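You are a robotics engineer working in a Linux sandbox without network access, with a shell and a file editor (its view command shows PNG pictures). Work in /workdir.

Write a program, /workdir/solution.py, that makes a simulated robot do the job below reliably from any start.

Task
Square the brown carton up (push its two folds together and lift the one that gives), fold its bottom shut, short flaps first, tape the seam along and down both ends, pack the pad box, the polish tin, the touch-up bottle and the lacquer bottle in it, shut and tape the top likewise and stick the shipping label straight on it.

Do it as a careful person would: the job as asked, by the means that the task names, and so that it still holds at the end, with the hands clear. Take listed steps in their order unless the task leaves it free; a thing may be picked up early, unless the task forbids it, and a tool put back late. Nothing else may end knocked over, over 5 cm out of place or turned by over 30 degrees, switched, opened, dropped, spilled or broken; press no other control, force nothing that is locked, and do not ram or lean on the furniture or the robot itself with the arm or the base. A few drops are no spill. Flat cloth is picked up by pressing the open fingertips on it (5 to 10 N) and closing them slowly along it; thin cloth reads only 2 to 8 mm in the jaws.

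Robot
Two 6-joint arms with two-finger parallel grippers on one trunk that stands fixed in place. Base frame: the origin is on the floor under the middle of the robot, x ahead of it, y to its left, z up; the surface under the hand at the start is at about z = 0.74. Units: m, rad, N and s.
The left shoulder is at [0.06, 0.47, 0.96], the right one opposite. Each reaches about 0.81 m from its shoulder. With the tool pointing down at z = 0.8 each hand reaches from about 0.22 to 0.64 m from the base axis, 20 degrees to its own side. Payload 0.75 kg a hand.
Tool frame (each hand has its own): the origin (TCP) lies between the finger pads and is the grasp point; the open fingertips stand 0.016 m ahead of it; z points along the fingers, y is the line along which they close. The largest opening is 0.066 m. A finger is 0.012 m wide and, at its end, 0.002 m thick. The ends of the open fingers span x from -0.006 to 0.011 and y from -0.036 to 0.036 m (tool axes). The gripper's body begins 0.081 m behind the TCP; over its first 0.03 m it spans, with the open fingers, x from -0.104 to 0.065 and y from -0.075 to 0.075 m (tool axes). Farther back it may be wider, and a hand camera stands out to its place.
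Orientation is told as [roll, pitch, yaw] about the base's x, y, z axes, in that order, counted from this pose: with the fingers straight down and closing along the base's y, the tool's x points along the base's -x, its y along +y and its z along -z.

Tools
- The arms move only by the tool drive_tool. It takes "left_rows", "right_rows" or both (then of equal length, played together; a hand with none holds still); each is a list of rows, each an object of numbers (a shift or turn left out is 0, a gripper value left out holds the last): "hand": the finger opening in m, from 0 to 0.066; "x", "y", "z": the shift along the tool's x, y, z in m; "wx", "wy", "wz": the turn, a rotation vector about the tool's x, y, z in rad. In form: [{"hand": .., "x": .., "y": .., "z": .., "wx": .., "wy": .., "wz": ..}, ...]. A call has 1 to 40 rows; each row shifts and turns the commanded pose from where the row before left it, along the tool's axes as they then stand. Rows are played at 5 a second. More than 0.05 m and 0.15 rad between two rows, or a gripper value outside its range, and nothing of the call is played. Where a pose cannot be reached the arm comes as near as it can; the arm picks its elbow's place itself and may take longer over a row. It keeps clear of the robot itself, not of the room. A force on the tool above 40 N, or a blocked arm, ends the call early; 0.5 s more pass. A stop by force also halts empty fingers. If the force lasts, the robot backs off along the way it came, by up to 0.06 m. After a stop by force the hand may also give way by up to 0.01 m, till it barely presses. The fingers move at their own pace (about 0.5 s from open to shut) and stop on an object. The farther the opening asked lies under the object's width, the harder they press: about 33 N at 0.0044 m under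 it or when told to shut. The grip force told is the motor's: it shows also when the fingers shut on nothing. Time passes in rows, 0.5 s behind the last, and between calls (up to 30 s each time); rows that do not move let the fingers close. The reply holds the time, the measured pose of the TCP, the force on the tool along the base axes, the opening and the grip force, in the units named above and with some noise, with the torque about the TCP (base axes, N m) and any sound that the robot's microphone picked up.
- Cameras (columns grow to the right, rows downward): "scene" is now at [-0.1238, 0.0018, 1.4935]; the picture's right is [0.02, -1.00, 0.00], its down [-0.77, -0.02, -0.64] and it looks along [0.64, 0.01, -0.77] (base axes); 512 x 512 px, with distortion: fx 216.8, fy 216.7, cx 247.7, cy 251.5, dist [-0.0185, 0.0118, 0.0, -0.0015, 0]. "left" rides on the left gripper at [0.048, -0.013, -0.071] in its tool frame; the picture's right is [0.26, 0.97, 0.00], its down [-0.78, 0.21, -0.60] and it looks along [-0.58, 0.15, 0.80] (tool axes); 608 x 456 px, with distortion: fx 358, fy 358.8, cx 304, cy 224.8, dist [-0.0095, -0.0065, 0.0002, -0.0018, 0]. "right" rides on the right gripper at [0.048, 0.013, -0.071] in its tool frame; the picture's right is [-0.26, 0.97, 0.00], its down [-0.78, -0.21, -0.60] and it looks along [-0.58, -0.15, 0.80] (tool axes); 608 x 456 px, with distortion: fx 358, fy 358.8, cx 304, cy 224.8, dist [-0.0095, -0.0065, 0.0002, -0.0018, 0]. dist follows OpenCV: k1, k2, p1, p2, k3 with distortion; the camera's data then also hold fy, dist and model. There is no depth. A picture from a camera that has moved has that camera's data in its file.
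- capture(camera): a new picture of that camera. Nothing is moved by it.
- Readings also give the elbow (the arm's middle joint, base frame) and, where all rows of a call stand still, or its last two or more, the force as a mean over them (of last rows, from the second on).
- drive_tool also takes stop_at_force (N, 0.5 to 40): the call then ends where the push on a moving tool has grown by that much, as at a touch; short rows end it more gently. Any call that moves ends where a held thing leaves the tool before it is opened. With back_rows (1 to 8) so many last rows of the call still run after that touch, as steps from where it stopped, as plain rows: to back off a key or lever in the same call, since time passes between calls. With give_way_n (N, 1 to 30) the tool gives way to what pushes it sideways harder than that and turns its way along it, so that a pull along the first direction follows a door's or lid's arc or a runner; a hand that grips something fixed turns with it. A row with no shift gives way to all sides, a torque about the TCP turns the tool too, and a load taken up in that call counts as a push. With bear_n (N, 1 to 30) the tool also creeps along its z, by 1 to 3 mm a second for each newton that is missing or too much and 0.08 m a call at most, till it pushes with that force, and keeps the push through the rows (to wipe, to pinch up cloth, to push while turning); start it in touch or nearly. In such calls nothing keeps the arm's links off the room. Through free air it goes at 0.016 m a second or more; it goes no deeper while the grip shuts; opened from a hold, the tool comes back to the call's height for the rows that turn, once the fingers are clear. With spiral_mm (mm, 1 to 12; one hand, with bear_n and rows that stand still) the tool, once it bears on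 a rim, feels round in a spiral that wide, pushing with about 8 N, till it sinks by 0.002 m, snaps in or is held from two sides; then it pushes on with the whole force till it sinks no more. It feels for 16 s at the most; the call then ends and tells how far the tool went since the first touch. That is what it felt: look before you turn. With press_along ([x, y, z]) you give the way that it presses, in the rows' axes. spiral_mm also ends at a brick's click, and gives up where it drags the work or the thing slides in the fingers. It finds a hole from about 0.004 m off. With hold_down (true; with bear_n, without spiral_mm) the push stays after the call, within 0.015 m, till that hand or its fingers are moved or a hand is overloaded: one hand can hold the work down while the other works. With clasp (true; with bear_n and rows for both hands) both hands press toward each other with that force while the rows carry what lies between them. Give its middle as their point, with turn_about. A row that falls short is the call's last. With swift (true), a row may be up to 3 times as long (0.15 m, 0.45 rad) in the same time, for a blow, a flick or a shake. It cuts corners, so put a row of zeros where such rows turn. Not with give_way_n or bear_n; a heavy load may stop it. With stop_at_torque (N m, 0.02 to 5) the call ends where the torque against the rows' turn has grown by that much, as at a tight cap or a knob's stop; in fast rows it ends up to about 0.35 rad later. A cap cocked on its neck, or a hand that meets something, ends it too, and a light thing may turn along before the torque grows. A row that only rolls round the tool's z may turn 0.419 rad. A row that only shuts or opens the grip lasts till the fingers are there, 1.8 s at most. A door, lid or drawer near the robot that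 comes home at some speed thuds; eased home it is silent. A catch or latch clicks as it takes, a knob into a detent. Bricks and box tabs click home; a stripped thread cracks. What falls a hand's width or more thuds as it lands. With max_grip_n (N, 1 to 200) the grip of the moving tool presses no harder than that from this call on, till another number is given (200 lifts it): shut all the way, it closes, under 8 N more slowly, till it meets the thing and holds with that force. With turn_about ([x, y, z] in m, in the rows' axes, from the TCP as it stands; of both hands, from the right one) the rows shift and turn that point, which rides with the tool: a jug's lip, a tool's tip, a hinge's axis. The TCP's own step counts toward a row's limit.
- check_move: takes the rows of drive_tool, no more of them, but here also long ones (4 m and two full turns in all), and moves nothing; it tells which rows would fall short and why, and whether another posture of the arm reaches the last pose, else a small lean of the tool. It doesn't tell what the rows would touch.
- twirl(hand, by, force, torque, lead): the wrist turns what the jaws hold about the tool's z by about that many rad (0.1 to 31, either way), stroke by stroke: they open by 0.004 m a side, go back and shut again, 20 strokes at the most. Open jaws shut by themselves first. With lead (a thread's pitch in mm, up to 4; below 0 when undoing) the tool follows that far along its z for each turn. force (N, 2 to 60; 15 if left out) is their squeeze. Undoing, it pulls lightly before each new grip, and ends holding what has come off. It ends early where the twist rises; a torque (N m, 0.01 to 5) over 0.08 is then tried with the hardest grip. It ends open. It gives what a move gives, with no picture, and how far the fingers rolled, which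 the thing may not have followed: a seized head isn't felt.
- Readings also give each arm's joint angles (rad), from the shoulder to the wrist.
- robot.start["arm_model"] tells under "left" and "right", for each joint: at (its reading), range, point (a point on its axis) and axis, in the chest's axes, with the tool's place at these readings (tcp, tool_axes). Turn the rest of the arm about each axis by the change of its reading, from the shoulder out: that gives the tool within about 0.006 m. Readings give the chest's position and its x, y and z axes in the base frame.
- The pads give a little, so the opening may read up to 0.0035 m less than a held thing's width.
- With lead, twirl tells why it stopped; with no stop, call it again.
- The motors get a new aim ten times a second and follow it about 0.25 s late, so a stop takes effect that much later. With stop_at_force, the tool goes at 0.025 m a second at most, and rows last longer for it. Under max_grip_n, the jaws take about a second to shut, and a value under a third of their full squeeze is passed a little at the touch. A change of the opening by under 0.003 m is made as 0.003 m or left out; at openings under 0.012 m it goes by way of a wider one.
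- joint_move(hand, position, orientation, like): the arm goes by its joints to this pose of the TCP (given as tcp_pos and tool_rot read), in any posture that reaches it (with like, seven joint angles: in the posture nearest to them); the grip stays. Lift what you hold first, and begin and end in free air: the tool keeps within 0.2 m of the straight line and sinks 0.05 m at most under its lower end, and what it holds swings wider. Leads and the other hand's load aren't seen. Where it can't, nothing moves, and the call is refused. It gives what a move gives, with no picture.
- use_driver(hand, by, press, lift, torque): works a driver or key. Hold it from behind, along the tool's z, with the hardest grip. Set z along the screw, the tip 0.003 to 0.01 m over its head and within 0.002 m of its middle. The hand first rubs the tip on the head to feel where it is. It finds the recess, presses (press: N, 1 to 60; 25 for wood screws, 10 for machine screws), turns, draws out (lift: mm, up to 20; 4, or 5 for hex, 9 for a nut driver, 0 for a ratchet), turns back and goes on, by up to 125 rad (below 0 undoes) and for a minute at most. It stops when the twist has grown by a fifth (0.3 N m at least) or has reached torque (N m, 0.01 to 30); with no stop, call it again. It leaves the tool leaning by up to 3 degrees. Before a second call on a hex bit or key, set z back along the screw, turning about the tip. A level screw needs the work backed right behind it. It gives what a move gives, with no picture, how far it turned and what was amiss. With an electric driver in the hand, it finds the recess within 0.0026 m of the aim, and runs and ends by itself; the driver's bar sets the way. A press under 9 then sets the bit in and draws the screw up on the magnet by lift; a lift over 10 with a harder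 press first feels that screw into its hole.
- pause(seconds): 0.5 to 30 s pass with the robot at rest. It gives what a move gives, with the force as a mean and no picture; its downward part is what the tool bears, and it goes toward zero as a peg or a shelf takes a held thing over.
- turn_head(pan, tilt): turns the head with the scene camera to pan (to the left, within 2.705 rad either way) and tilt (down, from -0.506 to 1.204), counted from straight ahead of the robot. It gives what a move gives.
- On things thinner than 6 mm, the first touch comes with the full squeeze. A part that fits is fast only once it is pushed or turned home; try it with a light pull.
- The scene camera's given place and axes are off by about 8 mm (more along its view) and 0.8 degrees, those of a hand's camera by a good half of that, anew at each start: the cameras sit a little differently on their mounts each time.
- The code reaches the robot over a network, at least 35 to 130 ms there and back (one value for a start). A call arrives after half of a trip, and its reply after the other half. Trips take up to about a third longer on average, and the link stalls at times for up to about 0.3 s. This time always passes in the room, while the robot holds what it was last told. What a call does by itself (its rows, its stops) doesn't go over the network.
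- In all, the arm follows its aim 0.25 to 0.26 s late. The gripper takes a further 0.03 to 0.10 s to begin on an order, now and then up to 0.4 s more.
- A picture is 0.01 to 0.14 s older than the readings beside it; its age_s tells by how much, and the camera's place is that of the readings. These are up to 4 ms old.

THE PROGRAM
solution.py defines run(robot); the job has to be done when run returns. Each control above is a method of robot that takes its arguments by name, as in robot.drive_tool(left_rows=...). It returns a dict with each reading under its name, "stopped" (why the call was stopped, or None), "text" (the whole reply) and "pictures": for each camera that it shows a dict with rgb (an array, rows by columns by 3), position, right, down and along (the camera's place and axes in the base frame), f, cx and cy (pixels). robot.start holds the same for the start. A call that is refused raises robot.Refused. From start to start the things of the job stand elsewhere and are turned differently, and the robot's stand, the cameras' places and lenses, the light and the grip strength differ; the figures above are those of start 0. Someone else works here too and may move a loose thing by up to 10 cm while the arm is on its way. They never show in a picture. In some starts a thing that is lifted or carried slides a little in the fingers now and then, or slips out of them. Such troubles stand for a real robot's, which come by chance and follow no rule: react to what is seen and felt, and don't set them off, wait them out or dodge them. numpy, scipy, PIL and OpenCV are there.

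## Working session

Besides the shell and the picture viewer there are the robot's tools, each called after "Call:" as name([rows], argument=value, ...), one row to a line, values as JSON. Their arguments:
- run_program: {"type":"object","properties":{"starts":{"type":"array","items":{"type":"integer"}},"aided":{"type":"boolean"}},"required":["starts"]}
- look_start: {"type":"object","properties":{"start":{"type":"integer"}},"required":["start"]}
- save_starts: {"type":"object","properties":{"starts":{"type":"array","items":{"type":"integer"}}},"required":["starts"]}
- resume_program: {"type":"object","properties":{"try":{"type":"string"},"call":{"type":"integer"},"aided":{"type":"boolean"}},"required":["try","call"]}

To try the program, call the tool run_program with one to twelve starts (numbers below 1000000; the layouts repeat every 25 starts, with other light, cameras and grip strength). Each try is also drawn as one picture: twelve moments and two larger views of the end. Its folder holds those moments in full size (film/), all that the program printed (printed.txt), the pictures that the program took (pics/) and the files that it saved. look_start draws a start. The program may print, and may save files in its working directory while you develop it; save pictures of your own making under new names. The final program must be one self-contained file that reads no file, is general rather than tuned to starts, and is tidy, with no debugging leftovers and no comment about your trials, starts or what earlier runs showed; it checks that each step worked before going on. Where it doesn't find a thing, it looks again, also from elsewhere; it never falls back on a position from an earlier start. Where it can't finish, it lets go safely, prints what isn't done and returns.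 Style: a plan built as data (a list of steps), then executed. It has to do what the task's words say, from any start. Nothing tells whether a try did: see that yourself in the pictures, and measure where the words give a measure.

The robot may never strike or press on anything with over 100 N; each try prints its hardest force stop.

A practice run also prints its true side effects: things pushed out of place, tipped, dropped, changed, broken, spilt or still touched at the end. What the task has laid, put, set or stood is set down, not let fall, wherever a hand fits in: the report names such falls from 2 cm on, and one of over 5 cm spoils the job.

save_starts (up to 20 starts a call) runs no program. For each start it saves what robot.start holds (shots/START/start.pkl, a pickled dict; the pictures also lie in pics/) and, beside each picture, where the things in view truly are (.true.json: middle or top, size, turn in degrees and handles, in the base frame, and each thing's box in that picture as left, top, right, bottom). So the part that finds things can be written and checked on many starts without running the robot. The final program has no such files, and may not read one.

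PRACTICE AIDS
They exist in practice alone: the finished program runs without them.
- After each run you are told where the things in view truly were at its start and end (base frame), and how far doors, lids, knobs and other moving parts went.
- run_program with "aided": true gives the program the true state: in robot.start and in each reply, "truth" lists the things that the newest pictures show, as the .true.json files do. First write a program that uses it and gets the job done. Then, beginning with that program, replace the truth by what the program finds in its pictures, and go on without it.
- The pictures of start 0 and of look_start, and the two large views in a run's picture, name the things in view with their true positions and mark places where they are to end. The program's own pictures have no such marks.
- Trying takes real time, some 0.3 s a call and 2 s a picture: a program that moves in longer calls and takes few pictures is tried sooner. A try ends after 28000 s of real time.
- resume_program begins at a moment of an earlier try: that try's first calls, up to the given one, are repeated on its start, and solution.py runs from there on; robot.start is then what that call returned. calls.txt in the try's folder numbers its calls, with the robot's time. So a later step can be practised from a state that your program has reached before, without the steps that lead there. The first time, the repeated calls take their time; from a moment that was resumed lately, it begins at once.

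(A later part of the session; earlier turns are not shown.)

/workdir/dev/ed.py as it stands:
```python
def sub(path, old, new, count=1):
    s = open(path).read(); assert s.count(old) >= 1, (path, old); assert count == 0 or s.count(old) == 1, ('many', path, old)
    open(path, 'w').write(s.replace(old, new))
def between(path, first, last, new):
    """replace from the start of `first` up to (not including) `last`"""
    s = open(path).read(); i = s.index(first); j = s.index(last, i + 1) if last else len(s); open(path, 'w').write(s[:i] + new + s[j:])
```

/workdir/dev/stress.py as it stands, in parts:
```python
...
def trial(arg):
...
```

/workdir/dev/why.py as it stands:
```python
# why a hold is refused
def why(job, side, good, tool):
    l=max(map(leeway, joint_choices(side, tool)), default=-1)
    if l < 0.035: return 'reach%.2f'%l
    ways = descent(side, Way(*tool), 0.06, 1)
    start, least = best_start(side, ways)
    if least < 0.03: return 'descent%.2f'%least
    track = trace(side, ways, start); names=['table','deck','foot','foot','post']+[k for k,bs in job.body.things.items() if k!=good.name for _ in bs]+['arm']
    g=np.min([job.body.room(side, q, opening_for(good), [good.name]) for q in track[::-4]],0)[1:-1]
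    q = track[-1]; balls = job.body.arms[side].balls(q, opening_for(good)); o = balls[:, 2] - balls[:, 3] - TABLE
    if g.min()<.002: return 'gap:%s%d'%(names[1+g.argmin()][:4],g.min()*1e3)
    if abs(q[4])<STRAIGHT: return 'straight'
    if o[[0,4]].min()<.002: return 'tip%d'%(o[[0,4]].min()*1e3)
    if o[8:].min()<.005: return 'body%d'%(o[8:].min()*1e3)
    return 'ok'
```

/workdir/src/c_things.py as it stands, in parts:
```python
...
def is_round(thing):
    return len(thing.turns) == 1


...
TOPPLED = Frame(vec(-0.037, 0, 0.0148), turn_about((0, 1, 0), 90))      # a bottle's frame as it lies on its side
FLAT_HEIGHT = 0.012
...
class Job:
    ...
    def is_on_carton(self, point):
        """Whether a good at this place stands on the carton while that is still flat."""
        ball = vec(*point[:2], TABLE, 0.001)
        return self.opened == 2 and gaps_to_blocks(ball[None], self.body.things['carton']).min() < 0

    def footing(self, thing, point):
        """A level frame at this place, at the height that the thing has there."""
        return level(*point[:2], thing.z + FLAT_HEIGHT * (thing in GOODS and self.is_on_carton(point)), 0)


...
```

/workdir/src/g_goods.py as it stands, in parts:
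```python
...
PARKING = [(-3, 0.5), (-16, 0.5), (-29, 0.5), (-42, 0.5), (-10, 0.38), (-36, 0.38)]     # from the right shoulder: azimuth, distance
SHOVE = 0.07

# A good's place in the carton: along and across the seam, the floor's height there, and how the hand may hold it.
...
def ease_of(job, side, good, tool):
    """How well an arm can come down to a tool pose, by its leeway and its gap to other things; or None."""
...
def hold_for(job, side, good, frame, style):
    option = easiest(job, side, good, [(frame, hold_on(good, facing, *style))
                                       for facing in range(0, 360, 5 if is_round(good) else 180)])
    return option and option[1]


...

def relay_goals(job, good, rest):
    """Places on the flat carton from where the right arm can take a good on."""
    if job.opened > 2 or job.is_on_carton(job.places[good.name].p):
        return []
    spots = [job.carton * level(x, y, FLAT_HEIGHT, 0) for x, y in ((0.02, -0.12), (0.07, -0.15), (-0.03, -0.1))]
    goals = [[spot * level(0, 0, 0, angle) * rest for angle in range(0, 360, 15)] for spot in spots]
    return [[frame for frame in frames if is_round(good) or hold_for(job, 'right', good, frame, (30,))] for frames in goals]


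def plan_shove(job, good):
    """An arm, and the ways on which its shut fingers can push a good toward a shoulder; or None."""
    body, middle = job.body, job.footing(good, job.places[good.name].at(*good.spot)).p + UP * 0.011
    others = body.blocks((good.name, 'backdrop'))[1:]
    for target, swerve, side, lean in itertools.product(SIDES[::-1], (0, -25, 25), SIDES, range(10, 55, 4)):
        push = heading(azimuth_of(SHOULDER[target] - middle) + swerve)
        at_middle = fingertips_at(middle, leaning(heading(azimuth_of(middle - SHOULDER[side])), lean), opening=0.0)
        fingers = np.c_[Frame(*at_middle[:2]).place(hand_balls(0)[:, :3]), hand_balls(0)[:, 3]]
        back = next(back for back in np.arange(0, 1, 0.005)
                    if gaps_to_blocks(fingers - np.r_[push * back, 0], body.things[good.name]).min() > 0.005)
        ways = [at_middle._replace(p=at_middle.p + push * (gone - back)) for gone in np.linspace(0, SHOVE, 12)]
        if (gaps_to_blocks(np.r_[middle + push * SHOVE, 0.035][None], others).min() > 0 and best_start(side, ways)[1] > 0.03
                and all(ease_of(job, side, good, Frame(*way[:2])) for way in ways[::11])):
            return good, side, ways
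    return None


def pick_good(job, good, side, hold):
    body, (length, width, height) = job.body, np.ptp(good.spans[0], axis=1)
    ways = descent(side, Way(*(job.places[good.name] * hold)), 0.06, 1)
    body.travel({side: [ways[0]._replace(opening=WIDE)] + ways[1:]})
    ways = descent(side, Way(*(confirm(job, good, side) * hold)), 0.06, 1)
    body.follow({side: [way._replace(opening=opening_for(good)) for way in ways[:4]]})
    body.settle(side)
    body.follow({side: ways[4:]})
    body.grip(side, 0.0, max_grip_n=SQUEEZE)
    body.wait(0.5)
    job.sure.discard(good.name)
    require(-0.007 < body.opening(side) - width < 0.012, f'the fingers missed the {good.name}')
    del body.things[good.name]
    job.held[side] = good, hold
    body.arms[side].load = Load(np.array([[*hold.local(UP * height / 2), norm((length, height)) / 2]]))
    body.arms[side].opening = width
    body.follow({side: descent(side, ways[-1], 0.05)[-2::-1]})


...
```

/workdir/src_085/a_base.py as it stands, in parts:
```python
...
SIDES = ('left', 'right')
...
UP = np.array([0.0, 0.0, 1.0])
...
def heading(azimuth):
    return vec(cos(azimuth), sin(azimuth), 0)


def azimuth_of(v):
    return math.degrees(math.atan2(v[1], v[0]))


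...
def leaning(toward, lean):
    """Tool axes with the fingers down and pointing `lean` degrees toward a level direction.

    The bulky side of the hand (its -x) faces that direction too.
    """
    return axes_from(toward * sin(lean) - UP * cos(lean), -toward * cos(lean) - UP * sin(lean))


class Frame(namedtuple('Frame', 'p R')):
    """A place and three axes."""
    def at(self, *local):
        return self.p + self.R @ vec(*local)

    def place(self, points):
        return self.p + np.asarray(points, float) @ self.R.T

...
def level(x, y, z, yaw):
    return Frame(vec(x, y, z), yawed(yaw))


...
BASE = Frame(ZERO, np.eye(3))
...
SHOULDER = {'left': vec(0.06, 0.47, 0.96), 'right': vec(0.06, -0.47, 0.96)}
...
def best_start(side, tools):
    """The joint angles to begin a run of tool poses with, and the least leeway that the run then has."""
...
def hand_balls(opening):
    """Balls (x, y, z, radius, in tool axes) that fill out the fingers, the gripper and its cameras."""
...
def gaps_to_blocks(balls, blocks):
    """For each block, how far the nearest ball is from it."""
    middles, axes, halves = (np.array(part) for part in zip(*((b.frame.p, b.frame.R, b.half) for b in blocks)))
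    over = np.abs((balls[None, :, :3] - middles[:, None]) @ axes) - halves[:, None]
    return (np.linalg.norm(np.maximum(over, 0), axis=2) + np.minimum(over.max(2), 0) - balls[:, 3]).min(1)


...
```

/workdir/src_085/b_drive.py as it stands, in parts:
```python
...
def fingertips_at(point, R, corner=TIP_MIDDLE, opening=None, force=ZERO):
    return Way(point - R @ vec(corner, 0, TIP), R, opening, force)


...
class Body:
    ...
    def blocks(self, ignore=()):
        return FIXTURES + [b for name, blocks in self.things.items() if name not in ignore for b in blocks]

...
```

```bash
cd /workdir && export OMP_NUM_THREADS=1 OPENBLAS_NUM_THREADS=1 && python3 dev/stress.py pad 0 100 > /tmp/pad.txt; grep -E "FAIL|SHOVE" /tmp/pad.txt | cut -c1-220; python3 dev/stress.py top 0 100 > /tmp/top.txt;  grep -E "FAIL|SHOVE" /tmp/top.txt | cut -c1-220; grep -c L /tmp/top.txt; head -20 /tmp/top.txt
```

```text
  6 cpu=1 [pad 0.61 0.01 y-78 l0.72 r0.73] pol:r9 tou:r9 lac:r9 FAIL the pad box is out of reach @set_goods_aside:219
 11 cpu=1 [pad 0.63 -0.01 y166 l0.74 r0.73] tou:r9 lac:r9 pol:r19 FAIL the pad box is out of reach @set_goods_aside:219
 28 cpu=2 [pad 0.69 0.13 y-136 l0.71 r0.87] pol:r29 tou:l19 tou:r19 lac:l29 lac:r19 SHOVEl-111 SHOVEl-113 pad:r54 
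 53 cpu=2 [pad 0.69 0.14 y-136 l0.71 r0.88] pol:r29 tou:l19 tou:r19 lac:l39 lac:r19 SHOVEl-111 SHOVEl-112 FAIL the pad box is out of reach @set_goods_aside:219
 56 cpu=1 [pad 0.61 0.01 y-78 l0.71 r0.73] pol:r9 tou:r9 lac:r9 FAIL the pad box is out of reach @set_goods_aside:219
 79 cpu=0 [pad 0.72 0.08 y16 l0.77 r0.86] pol:r9 lac:r9 tou:r19 FAIL the pad box is out of reach @set_goods_aside:219
  3 cpu=5 [tou 0.65 0.07 y-154 l0.72 r0.80] pol:r29 pad:l21 pad:r29 lac:l39 lac:r19 FAIL the touch-up bottle is out of reach @set_goods_aside:219
  5 cpu=4 [tou 0.61 0.13 y-63 l0.65 r0.82] lac:r9 pol:r9 pad:r39 FAIL the touch-up bottle is out of reach @set_goods_aside:219
 13 cpu=13 [tou 0.57 0.08 y-19 l0.64 r0.75] pad:r0 pol:r9 lac:r19 tou:l110L FAIL the touch-up bottle is out of reach @set_goods_aside:219
 16 cpu=5 [tou 0.65 -0.05 y-20 l0.79 r0.72] pad:r0 lac:r39 pol:l39 pol:r19 SHOVEr113 FAIL the touch-up bottle is out of reach @set_goods_aside:219
 26 cpu=15 [lac 0.65 -0.19 y118 l0.89 r0.65] pol:r9 tou:r9 pad:r48 SHOVEr107 SHOVEr133 SHOVEr133 lac:l59 lac:r9 
 33 cpu=2 [lac 0.65 0.08 y53 l0.71 r0.80] pad:r39 tou:r9 pol:r29 FAIL the lacquer bottle is out of reach @set_goods_aside:219
 41 cpu=8 [lac 0.59 0.07 y71 l0.67 r0.76] pad:r0 tou:r29 pol:l29 pol:r19 SHOVEl-134 lac:l70 lac:r9 
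 53 cpu=7 [tou 0.68 0.12 y-82 l0.72 r0.86] pol:r29 pad:l12 pad:r29 lac:l39 lac:r19 SHOVEl-112 SHOVEl-114 FAIL the touch-up bottle is out of reach @set_goods_aside:219
 54 cpu=6 [tou 0.62 -0.04 y88 l0.76 r0.70] pol:r9 lac:r9 pad:l48 pad:r19 SHOVEr112 FAIL the touch-up bottle is out of reach @set_goods_aside:219
 59 cpu=11 [tou 0.62 -0.08 y-64 l0.79 r0.68] pad:r0 lac:r9 pol:r9 SHOVEr135 SHOVEr135 tou:l110L tou:r70 
 63 cpu=4 [tou 0.59 0.14 y128 l0.63 r0.81] pad:r0 pol:r9 lac:r19 FAIL the touch-up bottle is out of reach @set_goods_aside:219
 66 cpu=4 [tou 0.66 -0.06 y-73 l0.80 r0.73] pad:r0 lac:r39 pol:l39 pol:r19 SHOVEr113 FAIL the touch-up bottle is out of reach @set_goods_aside:219
 78 cpu=3 [lac 0.72 0.20 y-142 l0.71 r0.94] pol:r29 tou:l19 tou:r19 pad:l7 pad:r29 FAIL the lacquer bottle is out of reach @set_goods_aside:219
 83 cpu=3 [lac 0.63 0.10 y-126 l0.68 r0.80] pad:r39 tou:r9 pol:r29 FAIL the lacquer bottle is out of reach @set_goods_aside:219
 96 cpu=2 [lac 0.62 0.04 y54 l0.71 r0.76] pad:r0 pol:r9 tou:r9 FAIL the lacquer bottle is out of reach @set_goods_aside:219
40
  0 cpu=2 [tou 0.40 -0.22 y0 l0.77 r0.42] tou:r70 pol:r9 pad:r19 lac:r39 
  1 cpu=11 [tou 0.64 -0.25 y82 l0.92 r0.62] pol:r9 lac:r9 pad:r54 tou:r90L tou:r70 
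  2 cpu=0 [tou 0.59 0.01 y-144 l0.70 r0.72] pol:r9 lac:r9 pad:r19 tou:r50 
  3 cpu=5 [tou 0.65 0.07 y-154 l0.72 r0.80] pol:r29 pad:l21 pad:r29 lac:l39 lac:r19 FAIL the touch-up bottle is out of reach @set_goods_aside:219
  4 cpu=2 [tou 0.61 -0.07 y-84 l0.77 r0.68] pol:r9 lac:r9 tou:r50 pad:l48 pad:r19 
  5 cpu=4 [tou 0.61 0.13 y-63 l0.65 r0.82] lac:r9 pol:r9 pad:r39 FAIL the touch-up bottle is out of reach @set_goods_aside:219
  6 cpu=26 [tou 0.56 -0.29 y-6 l0.91 r0.53] pol:r9 lac:r9 pad:r18 tou:r90L tou:r70 
  7 cpu=2 [tou 0.44 -0.15 y-26 l0.72 r0.50] pol:r9 tou:r70 pad:r15 lac:l29 lac:r9 
  8 cpu=17 [tou 0.58 -0.16 y66 l0.82 r0.60] pad:r0 pol:r29 lac:l29 lac:r9 tou:r90L tou:r70 
  9 cpu=1 [tou 0.55 -0.15 y125 l0.79 r0.59] pad:r0 lac:r9 tou:r70 pol:r9 
 10 cpu=2 [tou 0.59 -0.33 y-124 l0.96 r0.54] pad:r7 tou:r70 lac:r9 pol:l19 pol:r9 
 11 cpu=2 [tou 0.42 -0.26 y-140 l0.82 r0.42] tou:r70 lac:r9 pol:r19 pad:r39 
 12 cpu=4 [tou 0.62 -0.16 y35 l0.84 r0.64] pol:r9 lac:r9 pad:r19 tou:r110L tou:r70 
 13 cpu=13 [tou 0.57 0.08 y-19 l0.64 r0.75] pad:r0 pol:r9 lac:r19 tou:l110L FAIL the touch-up bottle is out of reach @set_goods_aside:219
 14 cpu=1 [tou 0.60 -0.33 y-131 l0.97 r0.55] lac:r9 pad:r0 tou:r70 pol:r9 
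 15 cpu=0 [tou 0.58 -0.03 y-175 l0.72 r0.68] lac:r9 pol:r19 pad:r19 tou:r59 
 16 cpu=5 [tou 0.65 -0.05 y-20 l0.79 r0.72] pad:r0 lac:r39 pol:l39 pol:r19 SHOVEr113 FAIL the touch-up bottle is out of reach @set_goods_aside:219
 17 cpu=2 [tou 0.57 -0.21 y128 l0.85 r0.58] pol:r9 tou:r70 pad:l33 pad:r0 lac:l9 lac:r9 
 18 cpu=2 [tou 0.41 -0.25 y-95 l0.80 r0.41] pad:r0 tou:r70 lac:r9 pol:r9 
 19 cpu=1 [tou 0.59 0.11 y-143 l0.64 r0.79] pol:r9 pad:r19 lac:r19 tou:l70 tou:r9 
```

```bash
cd /workdir && export OMP_NUM_THREADS=1 OPENBLAS_NUM_THREADS=1 && cat > /tmp/t5.py <<'EOF'
import sys
s=open('/workdir/dev/stress.py').read().split("if __name__=='__main__':\n    from multi")[0]; exec(s); exec(open('/workdir/dev/why.py').read())
from collections import Counter
_ps=plan_shove
def plan_shove(job,good):
    r=_ps(job,good)
    if r: return r
    body, middle = job.body, job.footing(good, job.places[good.name].at(*good.spot)).p + UP * 0.011
    others = body.blocks((good.name, 'backdrop'))[1:]
    print('  at',middle,'carton',job.carton.p,job.carton.yaw,'backdrop',body.things['backdrop'][0].frame.at(-.15,0,-.15)[0].round(2))
    for target, swerve, side in itertools.product(SIDES[::-1], (0, -25, 25), SIDES):
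        o=Counter()
        for lean in range(10,55,4):
            push = heading(azimuth_of(SHOULDER[target] - middle) + swerve)
            at_middle = fingertips_at(middle, leaning(heading(azimuth_of(middle - SHOULDER[side])), lean), opening=0.0)
            fingers = np.c_[Frame(*at_middle[:2]).place(hand_balls(0)[:, :3]), hand_balls(0)[:, 3]]
            back = next(back for back in np.arange(0, 1, 0.005) if gaps_to_blocks(fingers - np.r_[push * back, 0], body.things[good.name]).min() > 0.005)
            ways = [at_middle._replace(p=at_middle.p + push * (gone - back)) for gone in np.linspace(0, SHOVE, 12)]
            w=[why(job,side,good,Frame(*x[:2])) for x in ways[::11]]
            if not w[0].startswith('reach'): o['%d/%d:%s/%s'%(lean,back*1e3,*w)]+=1
        if o: print('  ',target[0],swerve,side[0],'blocked' if gaps_to_blocks(np.r_[middle + push * SHOVE, 0.035][None], others).min()<=0 else '',*list(o)[:3])
for a in (('pad',6),('pad',53),('top',5),('top',13),('top',63),('top',16),('top',96)): print(trial(a))
EOF
python3 /tmp/t5.py
```

```text
  at [0.612 0.006 0.751] carton [0.297 0.073 0.74 ] 13.0 backdrop 0.66
   r 0 l  50/65:gap:labe-62/gap:labe-35 54/65:gap:labe-57/gap:labe-39
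   r 25 l  38/55:gap:labe-42/reach-0.03 42/55:gap:labe-48/reach0.03 46/55:gap:labe-55/gap:labe-31
   l -25 r blocked 42/50:ok/reach-0.03 46/50:ok/reach0.02 50/50:ok/gap:labe-4
  6 cpu=1 [pad 0.61 0.01 y-78 l0.72 r0.73] pol:r9 tou:r9 lac:r9 FAIL the pad box is out of reach @set_goods_aside:219
  at [0.644 0.022 0.751] carton [0.417 0.171 0.74 ] 14.0 backdrop 0.77
   r 25 l blocked 46/55:ok/reach-0.01 50/55:ok/reach0.02 54/55:straight/gap:cart-5
 53 cpu=2 [pad 0.69 0.14 y-136 l0.71 r0.88] pol:r29 tou:l19 tou:r19 lac:l39 lac:r19 SHOVEl-111 SHOVEl-112 FAIL the pad box is out of reach @set_goods_aside:219
  at [0.615 0.124 0.751] carton [0.362 0.089 0.74 ] -21.0 backdrop 0.66
   r 0 l  22/45:gap:labe-17/gap:labe-1 26/50:gap:labe-23/gap:labe-8 30/50:gap:labe-29/gap:labe-11
   r -25 l  26/45:gap:labe-23/gap:labe-12 30/45:gap:labe-29/gap:labe-15 34/45:gap:labe-35/gap:labe-19
   r 25 l  14/60:gap:labe-20/reach-0.11 18/60:gap:labe-23/gap:labe-5 22/60:gap:labe-26/gap:labe-9
   l 25 l  34/55:gap:back-18/gap:labe-21
  5 cpu=4 [tou 0.61 0.13 y-63 l0.65 r0.82] lac:r9 pol:r9 pad:r39 FAIL the touch-up bottle is out of reach @set_goods_aside:219
  at [0.401 0.098 0.763] carton [0.382 0.225 0.74 ] -3.0000000000000004 backdrop 0.69
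   r 0 l blocked 10/40:ok/ok 14/40:ok/ok 18/40:ok/ok
   r -25 l blocked 10/40:ok/ok 14/40:ok/ok 18/40:ok/ok
   r 25 l blocked 10/50:ok/ok 14/50:ok/ok 18/50:ok/ok
   l 0 l blocked 10/55:ok/ok 14/55:ok/ok 18/60:ok/ok
   l 0 r blocked 18/50:ok/reach-0.04 22/50:ok/ok 26/50:ok/ok
   l -25 l blocked 10/60:ok/ok 14/60:ok/ok 18/65:ok/ok
   l -25 r blocked 10/50:ok/reach-1.00 14/50:ok/reach-1.00 18/50:ok/reach-1.00
   l 25 l blocked 10/60:ok/ok 14/60:ok/ok 18/65:ok/ok
   l 25 r blocked 22/55:ok/ok 26/55:ok/ok 30/55:ok/ok
 13 cpu=13 [tou 0.57 0.08 y-19 l0.64 r0.75] pad:r0 pol:r9 lac:r19 tou:l110L FAIL the touch-up bottle is out of reach @set_goods_aside:219
  at [0.59  0.142 0.751] carton [0.382 0.225 0.74 ] -3.0000000000000004 backdrop 0.69
   r 0 l  10/40:gap:labe-35/gap:labe-1 14/40:gap:labe-36/gap:labe-4 18/40:gap:labe-37/gap:labe-7
   r -25 l blocked 14/40:gap:labe-32/gap:labe-10 18/45:gap:labe-34/gap:labe-12 22/45:gap:labe-35/gap:labe-14
   r 25 l  10/50:gap:labe-48/gap:labe-3 14/50:gap:labe-47/gap:labe-6 18/50:gap:labe-47/gap:labe-9
   l 0 l blocked 34/80:gap:labe-2/gap:labe-23
   l -25 l blocked 30/80:ok/gap:labe-19 34/85:ok/gap:labe-21 38/95:ok/gap:labe-24
   l 25 l blocked 26/60:gap:labe-23/gap:labe-27 30/60:gap:labe-28/gap:labe-29 34/60:gap:labe-30/gap:labe-30
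 63 cpu=5 [tou 0.59 0.14 y128 l0.63 r0.81] pad:r0 pol:r9 lac:r19 FAIL the touch-up bottle is out of reach @set_goods_aside:219
  at [0.63  0.001 0.751] carton [0.363 0.195 0.74 ] 0.0 backdrop 0.71
   r 25 l  46/35:ok/reach-0.07 50/35:ok/reach-0.02 54/35:straight/reach0.00
   l -25 r  46/35:ok/reach-0.08 50/35:ok/reach-0.03 54/35:straight/reach-0.00
 16 cpu=5 [tou 0.65 -0.05 y-20 l0.79 r0.72] pad:r0 lac:r39 pol:l39 pol:r19 SHOVEr113 FAIL the touch-up bottle is out of reach @set_goods_aside:219
  at [0.626 0.042 0.751] carton [0.324 0.156 0.74 ] 29.000000000000004 backdrop 0.69
   r 0 l blocked 42/55:gap:labe-9/ok 46/55:gap:labe-11/ok 50/55:gap:labe-15/straight
   r 25 l  34/50:gap:labe-10/reach-0.02 38/50:gap:labe-16/ok 42/50:gap:labe-18/ok
 96 cpu=3 [lac 0.62 0.04 y54 l0.71 r0.76] pad:r0 pol:r9 tou:r9 FAIL the lacquer bottle is out of reach @set_goods_aside:219
```

```bash
cd /workdir && export OMP_NUM_THREADS=1 OPENBLAS_NUM_THREADS=1 && python3 - <<'EOF'
exec(open('dev/ed.py').read())
G='src/g_goods.py'
sub(G,"SHOVE = 0.07\n","")
between(G,'def relay_goals','def pick_good','''def relay_goals(job, good, rest):
    """Places on the flat carton from where the right arm can take a good on."""
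    def suits(frame):
        leans = (50, -50) if rest is TOPPLED else (30,)
        return (is_round(good) and rest is BASE) or any(hold_for(job, 'right', good, frame, (lean,)) for lean in leans)

    if job.opened > 2 or job.is_on_carton(job.places[good.name].p):
        return []
    spots = [job.carton * level(x, y, FLAT_HEIGHT, 0) for x, y in ((0.02, -0.12), (0.07, -0.15), (-0.03, -0.1))]
    return [list(filter(suits, (spot * level(0, 0, 0, angle) * rest for angle in range(0, 360, 15)))) for spot in spots]


def plan_shove(job, good):
    """An arm, and the ways on which its shut fingers can push a good toward a shoulder; or None."""
    body, middle = job.body, job.footing(good, job.places[good.name].at(*good.spot)).p + UP * 0.011
    others, shut = body.blocks((good.name, 'backdrop'))[1:], hand_balls(0)
    for length, target, swerve, side, lean in itertools.product((0.07, 0.045), SIDES[::-1], (0, -25, 25, -50, 50), SIDES, range(10, 55, 4)):
        push = heading(azimuth_of(SHOULDER[target] - middle) + swerve)
        way = fingertips_at(middle, leaning(heading(azimuth_of(middle - SHOULDER[side])), lean), opening=0.0)
        while gaps_to_blocks(np.c_[Frame(way.p, way.R).place(shut[:, :3]), shut[:, 3]], body.things[good.name]).min() < 0.005:
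            way = way._replace(p=way.p - push * 0.004)
        ways = [way._replace(p=way.p + push * gone) for gone in np.linspace(0, length, 12)]
        if (gaps_to_blocks(np.r_[middle + push * length, 0.03][None], others).min() > 0 and best_start(side, ways)[1] > 0.03
                and all(ease_of(job, side, good, Frame(end.p, end.R)) for end in (ways[0], ways[-1]))):
            return good, side, ways
    return None


''')
EOF
for m in pad top; do python3 dev/stress.py $m "$(grep FAIL /tmp/$m.txt | awk '{printf "%s%s",(NR>1?",":"["),$1} END{print "]"}')" | cut -c1-200; done; for m in ppad ptop; do python3 dev/stress.py $m 0 50 > /tmp/$m.txt; grep -E "FAIL|SHOVE" /tmp/$m.txt | cut -c1-220; head -6 /tmp/$m.txt; done
```

```text
  6 cpu=1 [pad 0.61 0.01 y-78 l0.72 r0.73] pol:r9 tou:r9 lac:r9 FAIL the pad box is out of reach @set_goods_aside:220
 11 cpu=2 [pad 0.63 -0.01 y166 l0.74 r0.73] tou:r9 lac:r9 pol:r19 SHOVEr114 FAIL the pad box is out of reach @set_goods_aside:220
 53 cpu=2 [pad 0.69 0.14 y-136 l0.71 r0.88] pol:r29 tou:l19 tou:r19 lac:l39 lac:r19 SHOVEl-111 SHOVEl-112 SHOVEl-114 pad:r48 
 56 cpu=1 [pad 0.61 0.01 y-78 l0.71 r0.73] pol:r9 tou:r9 lac:r9 FAIL the pad box is out of reach @set_goods_aside:220
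 79 cpu=1 [pad 0.72 0.08 y16 l0.77 r0.86] pol:r9 lac:r9 tou:r19 FAIL the pad box is out of reach @set_goods_aside:220
  3 cpu=11 [tou 0.65 0.07 y-154 l0.72 r0.80] pol:r29 pad:l21 pad:r29 lac:l39 lac:r19 SHOVEl-112 FAIL the touch-up bottle is out of reach @set_goods_aside:220
  5 cpu=9 [tou 0.61 0.13 y-63 l0.65 r0.82] lac:r9 pol:r9 pad:r39 FAIL the touch-up bottle is out of reach @set_goods_aside:220
 13 cpu=5 [tou 0.57 0.08 y-19 l0.64 r0.75] pad:r0 pol:r9 lac:r19 tou:l110L tou:r59 
 16 cpu=11 [tou 0.65 -0.05 y-20 l0.79 r0.72] pad:r0 lac:r39 pol:l39 pol:r19 SHOVEr113 FAIL the touch-up bottle is out of reach @set_goods_aside:220
 33 cpu=6 [lac 0.65 0.08 y53 l0.71 r0.80] pad:r39 tou:r9 pol:r29 FAIL the lacquer bottle is out of reach @set_goods_aside:220
 53 cpu=18 [tou 0.68 0.12 y-82 l0.72 r0.86] pol:r29 pad:l12 pad:r29 lac:l39 lac:r19 SHOVEl-112 SHOVEl-114 SHOVEr115 FAIL the touch-up bottle is out of reach @set_goods_aside:220
 54 cpu=15 [tou 0.62 -0.04 y88 l0.76 r0.70] pol:r9 lac:r9 pad:l48 pad:r19 SHOVEr112 SHOVEl-87 tou:r129L tou:r70 
 63 cpu=7 [tou 0.59 0.14 y128 l0.63 r0.81] pad:r0 pol:r9 lac:r19 FAIL the touch-up bottle is out of reach @set_goods_aside:220
 66 cpu=10 [tou 0.66 -0.06 y-73 l0.80 r0.73] pad:r0 lac:r39 pol:l39 pol:r19 SHOVEr113 FAIL the touch-up bottle is out of reach @set_goods_aside:220
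 78 cpu=6 [lac 0.72 0.20 y-142 l0.71 r0.94] pol:r29 tou:l19 tou:r19 pad:l7 pad:r29 FAIL the lacquer bottle is out of reach @set_goods_aside:220
 83 cpu=15 [lac 0.63 0.10 y-126 l0.68 r0.80] pad:r39 tou:r9 pol:r29 SHOVEl96 FAIL the lacquer bottle is out of reach @set_goods_aside:220
 96 cpu=5 [lac 0.62 0.04 y54 l0.71 r0.76] pad:r0 pol:r9 tou:r9 FAIL the lacquer bottle is out of reach @set_goods_aside:220
  0 cpu=3 tou:r9 pol:r9 pad:r19 lac:r39 [pad 0.59 -0.70 y-29 l1.29 r0.58] P P P P 
  1 cpu=3 pol:r9 tou:r9 lac:r9 pad:r54 [pad 0.50 -0.83 y-42 l1.37 r0.57] P P P P 
  2 cpu=3 pol:r9 lac:r9 pad:r19 tou:r29 [pad 0.57 -0.67 y171 l1.24 r0.54] P pad:r9 P P P 
  3 cpu=3 pol:r29 tou:l29 tou:r19 pad:l21 pad:r29 lac:l39 lac:r19 [pad 0.43 -0.68 y-9 l1.21 r0.42] P P P P 
  4 cpu=3 pol:r9 lac:r9 tou:r19 pad:l48 pad:r19 P [pol 0.63 -0.46 y72 l1.09 r0.57] P P P 
  5 cpu=3 lac:r9 pol:r9 pad:r39 tou:l9 tou:r9 [pad 0.44 -0.66 y151 l1.19 r0.43] P P P P 
  0 cpu=8 tou:r9 pol:r9 pad:r19 lac:r39 P P [tou 0.61 -0.49 y-4 l1.11 r0.55] P tou:r90L tou:r70 P 
  1 cpu=4 pol:r9 tou:r9 lac:r9 pad:r54 P P [tou 0.58 -0.62 y91 l1.21 r0.54] P tou:r70 P 
  2 cpu=4 pol:r9 lac:r9 pad:r19 tou:r29 P P [tou 0.47 -0.78 y-169 l1.31 r0.51] P tou:r70 P 
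  3 cpu=5 pol:r29 tou:l29 tou:r19 pad:l21 pad:r29 lac:l39 lac:r19 P P [tou 0.51 -0.62 y-115 l1.18 r0.48] P tou:r70 P 
  4 cpu=4 pol:r9 lac:r9 tou:r19 pad:l48 pad:r19 P P P [lac 0.58 -0.58 y-90 l1.18 r0.54] P lac:r70 
  5 cpu=6 lac:r9 pol:r9 pad:r39 tou:l9 tou:r9 P P [tou 0.42 -0.77 y111 l1.30 r0.47] P tou:r70 P 
```

```bash
cd /workdir && grep -n "def plan_shove" src/g_goods.py && sed -n '/## square/,/## stand/p' runs/085_start7/log.txt | cut -c1-210 | head -60
```

```text
114:def plan_shove(job, good):
## square the carton up #227 c50 t=406
   fit #232 c53 confirm_carton sup 0.82 seen 392 [-0.001  0.001  0.158]
   #234 c53 drag_carton 0.364,-0.0471,0,0.0449,0 lw=2 | miss (0 -1 4) (1 -1 1) op (66 66) 
   MOVED #87-240 c [0.269, 0.142, 0.742] -59.0 -> [0.371, -0.046, 0.742] -91.0 tilt 0 watch<look_at_carton<look_at_carton
   fit #241 c56 attempt sup 0.98 seen 532 [ 0.001  0.001 -0.819  2.078]
   LOOK #241 c56 (369 -43 740) y-0.8 [2] | true lw=2 c(371 -46 742) y-91 t0
   fit #246 c59 confirm_carton sup 0.97 seen 403 [-0.    -0.    -0.052]
   #247 c59 come_to_folds 2,0.015,0.012,0 lw=2 c(371 -46 742) y-91 t0 | miss (2 1 0) (0 2 1) op (66 50) 
   #251 c59 feel_table -0.004 lw=2 c(371 -46 742) y-91 t0 | miss (0 -2 3) (3 -2 5) op (66 49) 
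   #252 c59 feel_table 0.008 lw=2 c(371 -46 742) y-91 t0 | miss (-1 -1 1) (0 -2 0) op (66 50) 
   #255 c59 push_folds 2,0,0,1 lw=2 c(371 -46 743) y-91 t1 | miss (-1 -5 0) (-1 5 0) op (66 52) 
   #256 c59 crack_carton 10,0,0,1 lw=9 c(371 -46 742) y-91 t0 | miss (0 -5 0) (-2 4 1) op (66 52) 
   #257 c59 crack_carton 32,0,0,1 lw=31 c(370 -48 742) y-91 t0 | miss (-1 -6 0) (-1 1 1) op (66 51) 
   #258 c59 crack_carton wait lw=32 c(371 -48 742) y-91 t0 | miss (-1 -6 0) (-1 2 3) op (66 51) 
   #259 c59 crack_carton 9,0.02,0.06,0 lw=10 c(371 -48 742) y-91 t0 | miss (0 2 0) (1 -2 -1) op (66 50) 
   fit #264 c62 attempt sup 0.95 seen 464 [-0.    -0.001  0.16  10.771]
   LOOK #264 c62 (368 -44 740) y-0.7 [11] | true lw=10 c(371 -48 742) y-91 t0
   fit #269 c65 confirm_carton sup 0.93 seen 398 [ 0.001 -0.    -0.114]
   #270 c65 come_to_folds 10.8,0.015,0.012,0 lw=10 c(371 -48 742) y-91 t0 | miss (0 -1 1) (-2 0 -1) op (66 50) 
   #276 c65 push_folds 10.8,0,0,1 lw=11 c(370 -45 742) y-91 t0 | miss (-3 -3 0) (2 6 2) op (66 51) 
   #277 c65 open_carton 91,0,0,1 lw=89 mid(370 -44 817) c(370 -42 745) y-91 t2 | miss (-2 1 2) (2 -3 2) op (66 51) 
   #278 c65 open_carton 91,0,0,1 lw=89 mid(370 -45 817) c(370 -42 745) y-91 t2 | miss (-2 1 2) (2 -4 0) op (66 51) 
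   #279 c65 open_carton wait lw=89 mid(370 -45 817) c(370 -42 745) y-91 t2 | miss (-2 1 2) (2 -4 0) op (66 51) 
   > #280 stopped in row 4 (left hand): the force on the tool passed its limit at 40 N (the readings are from after the stop); the commanded pose is now the measured one | sweep<open_carton
   #280 c65 open_carton 91,0.12,0.1,0 lw=84 mid(369 -41 813) c(369 -35 742) y-90 t0 | miss (0 0 0) (0 0 0) op (66 50) 
   FAIL #280 c65 stopped in row 4 (left hand): the force on the tool passed its limit at 40 N (the readings are from after the  @ square_carton>open_carton>sweep
   LET GO #280 c65 t=493
   MOVED #285-286 c [0.369, -0.032, 0.742] -90.0 -> [0.369, 0.01, 0.742] -91.0 tilt 0 glide<let_go<let_go
   fit #291 c68 attempt sup 0.18 seen 418 [-0.016  0.007  4.992 11.775]
   fit #291 c68 attempt sup 0.16 seen 417 [ 0.001  0.004 -0.211  9.749]
   fit #291 c68 attempt sup 0.22 seen 484 [ 0.016  0.001  1.163 -0.832]
   fit #291 c68 attempt sup 0.22 seen 477 [-0.022  0.003 -0.368 26.975]
   fit #291 c68 attempt sup 0.94 seen 401 [-0.012 -0.007  0.165 41.454]
   fit #291 c68 attempt sup 0.94 seen 401 [ 0.01   0.004  0.168 41.458]
   fit #291 c68 attempt sup 0.39 seen 431 [-0.004 -0.005  0.709 74.317]
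   fit #291 c68 attempt sup 0.42 seen 346 [ 0.    -0.005 -1.222 94.973]
   fit #296 c71 attempt sup 0.96 seen 519 [-0.    -0.     0.085 41.96 ]
   LOOK #296 c71 (367 14 740) y-0.4 [42] | true lw=42 c(369 10 742) y-91 t0
   FAIL check #296 c71
   fit #301 c74 confirm_carton sup 0.98 seen 418 [-0.001 -0.     0.065]
   #303 c74 drag_carton 0.359,-0.0479,0,0.134,0 lw=9 | miss (-1 0 1) (1 0 0) op (66 66) 
   MOVED #299-307 c [0.369, 0.01, 0.742] -91.0 -> [0.37, -0.031, 0.742] -93.0 tilt 0 watch<look_at_carton<look_at_carton
   fit #308 c77 attempt sup 0.93 seen 509 [-0.009  0.005  1.512  9.447]
   LOOK #308 c77 (367 -27 740) y-2.5 [9] | true lw=9 c(370 -31 742) y-93 t0
   fit #313 c80 confirm_carton sup 0.97 seen 372 [-0.   -0.    0.07]
   #314 c80 come_to_folds 9.45,0.015,0.012,0 lw=9 c(370 -31 742) y-93 t0 | miss (0 -2 1) (-1 1 0) op (66 50) 
   #320 c80 push_folds 9.45,0,0,1 lw=13 c(370 -31 742) y-93 t0 | miss (-2 -5 0) (-2 9 1) op (66 51) 
   #321 c80 open_carton 91,0,0,1 lw=89 mid(372 -28 814) c(372 -28 742) y-93 t0 | miss (5 2 2) (0 -1 1) op (66 52) 
   #322 c80 open_carton 91,0,0,1 lw=90 mid(372 -28 814) c(372 -28 742) y-93 t0 | miss (5 2 2) (0 0 0) op (66 52) 
   #323 c80 open_carton wait lw=90 mid(372 -28 814) c(372 -28 742) y-93 t0 | miss (4 2 2) (1 1 0) op (66 52) 
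   #324 c80 open_carton 91,0.12,0.1,0 lw=90 mid(372 -27 814) c(372 -28 742) y-93 t0 | miss (2 3 -2) (1 1 0) op (66 52) 
   #325 c80 open_carton 135,0,0,1 lw=135 mid(374 19 793) c(371 -31 742) y-92 t0 | miss (1 2 -2) (-1 -2 0) op (66 60) 
   #326 c80 open_carton wait lw=135 mid(374 20 793) c(372 -30 742) y-92 t0 | miss (0 3 0) (0 -1 0) op (66 59) 
   #327 c80 open_carton 85,0.03,0.06,0 lw=92 mid(370 -32 814) c(370 -35 742) y-92 t0 | miss (0 3 0) (0 -1 0) op (66 50) 
   fit #332 c83 attempt sup 0.94 seen 525 [ 0.001 -0.005  0.282 92.441]
   LOOK #332 c83 (368 -31 740) y-2.2 [92] | true lw=92 mid(370 -32 814) c(370 -35 742) y-92 t0
## stand it up #332 c83 t=601
```

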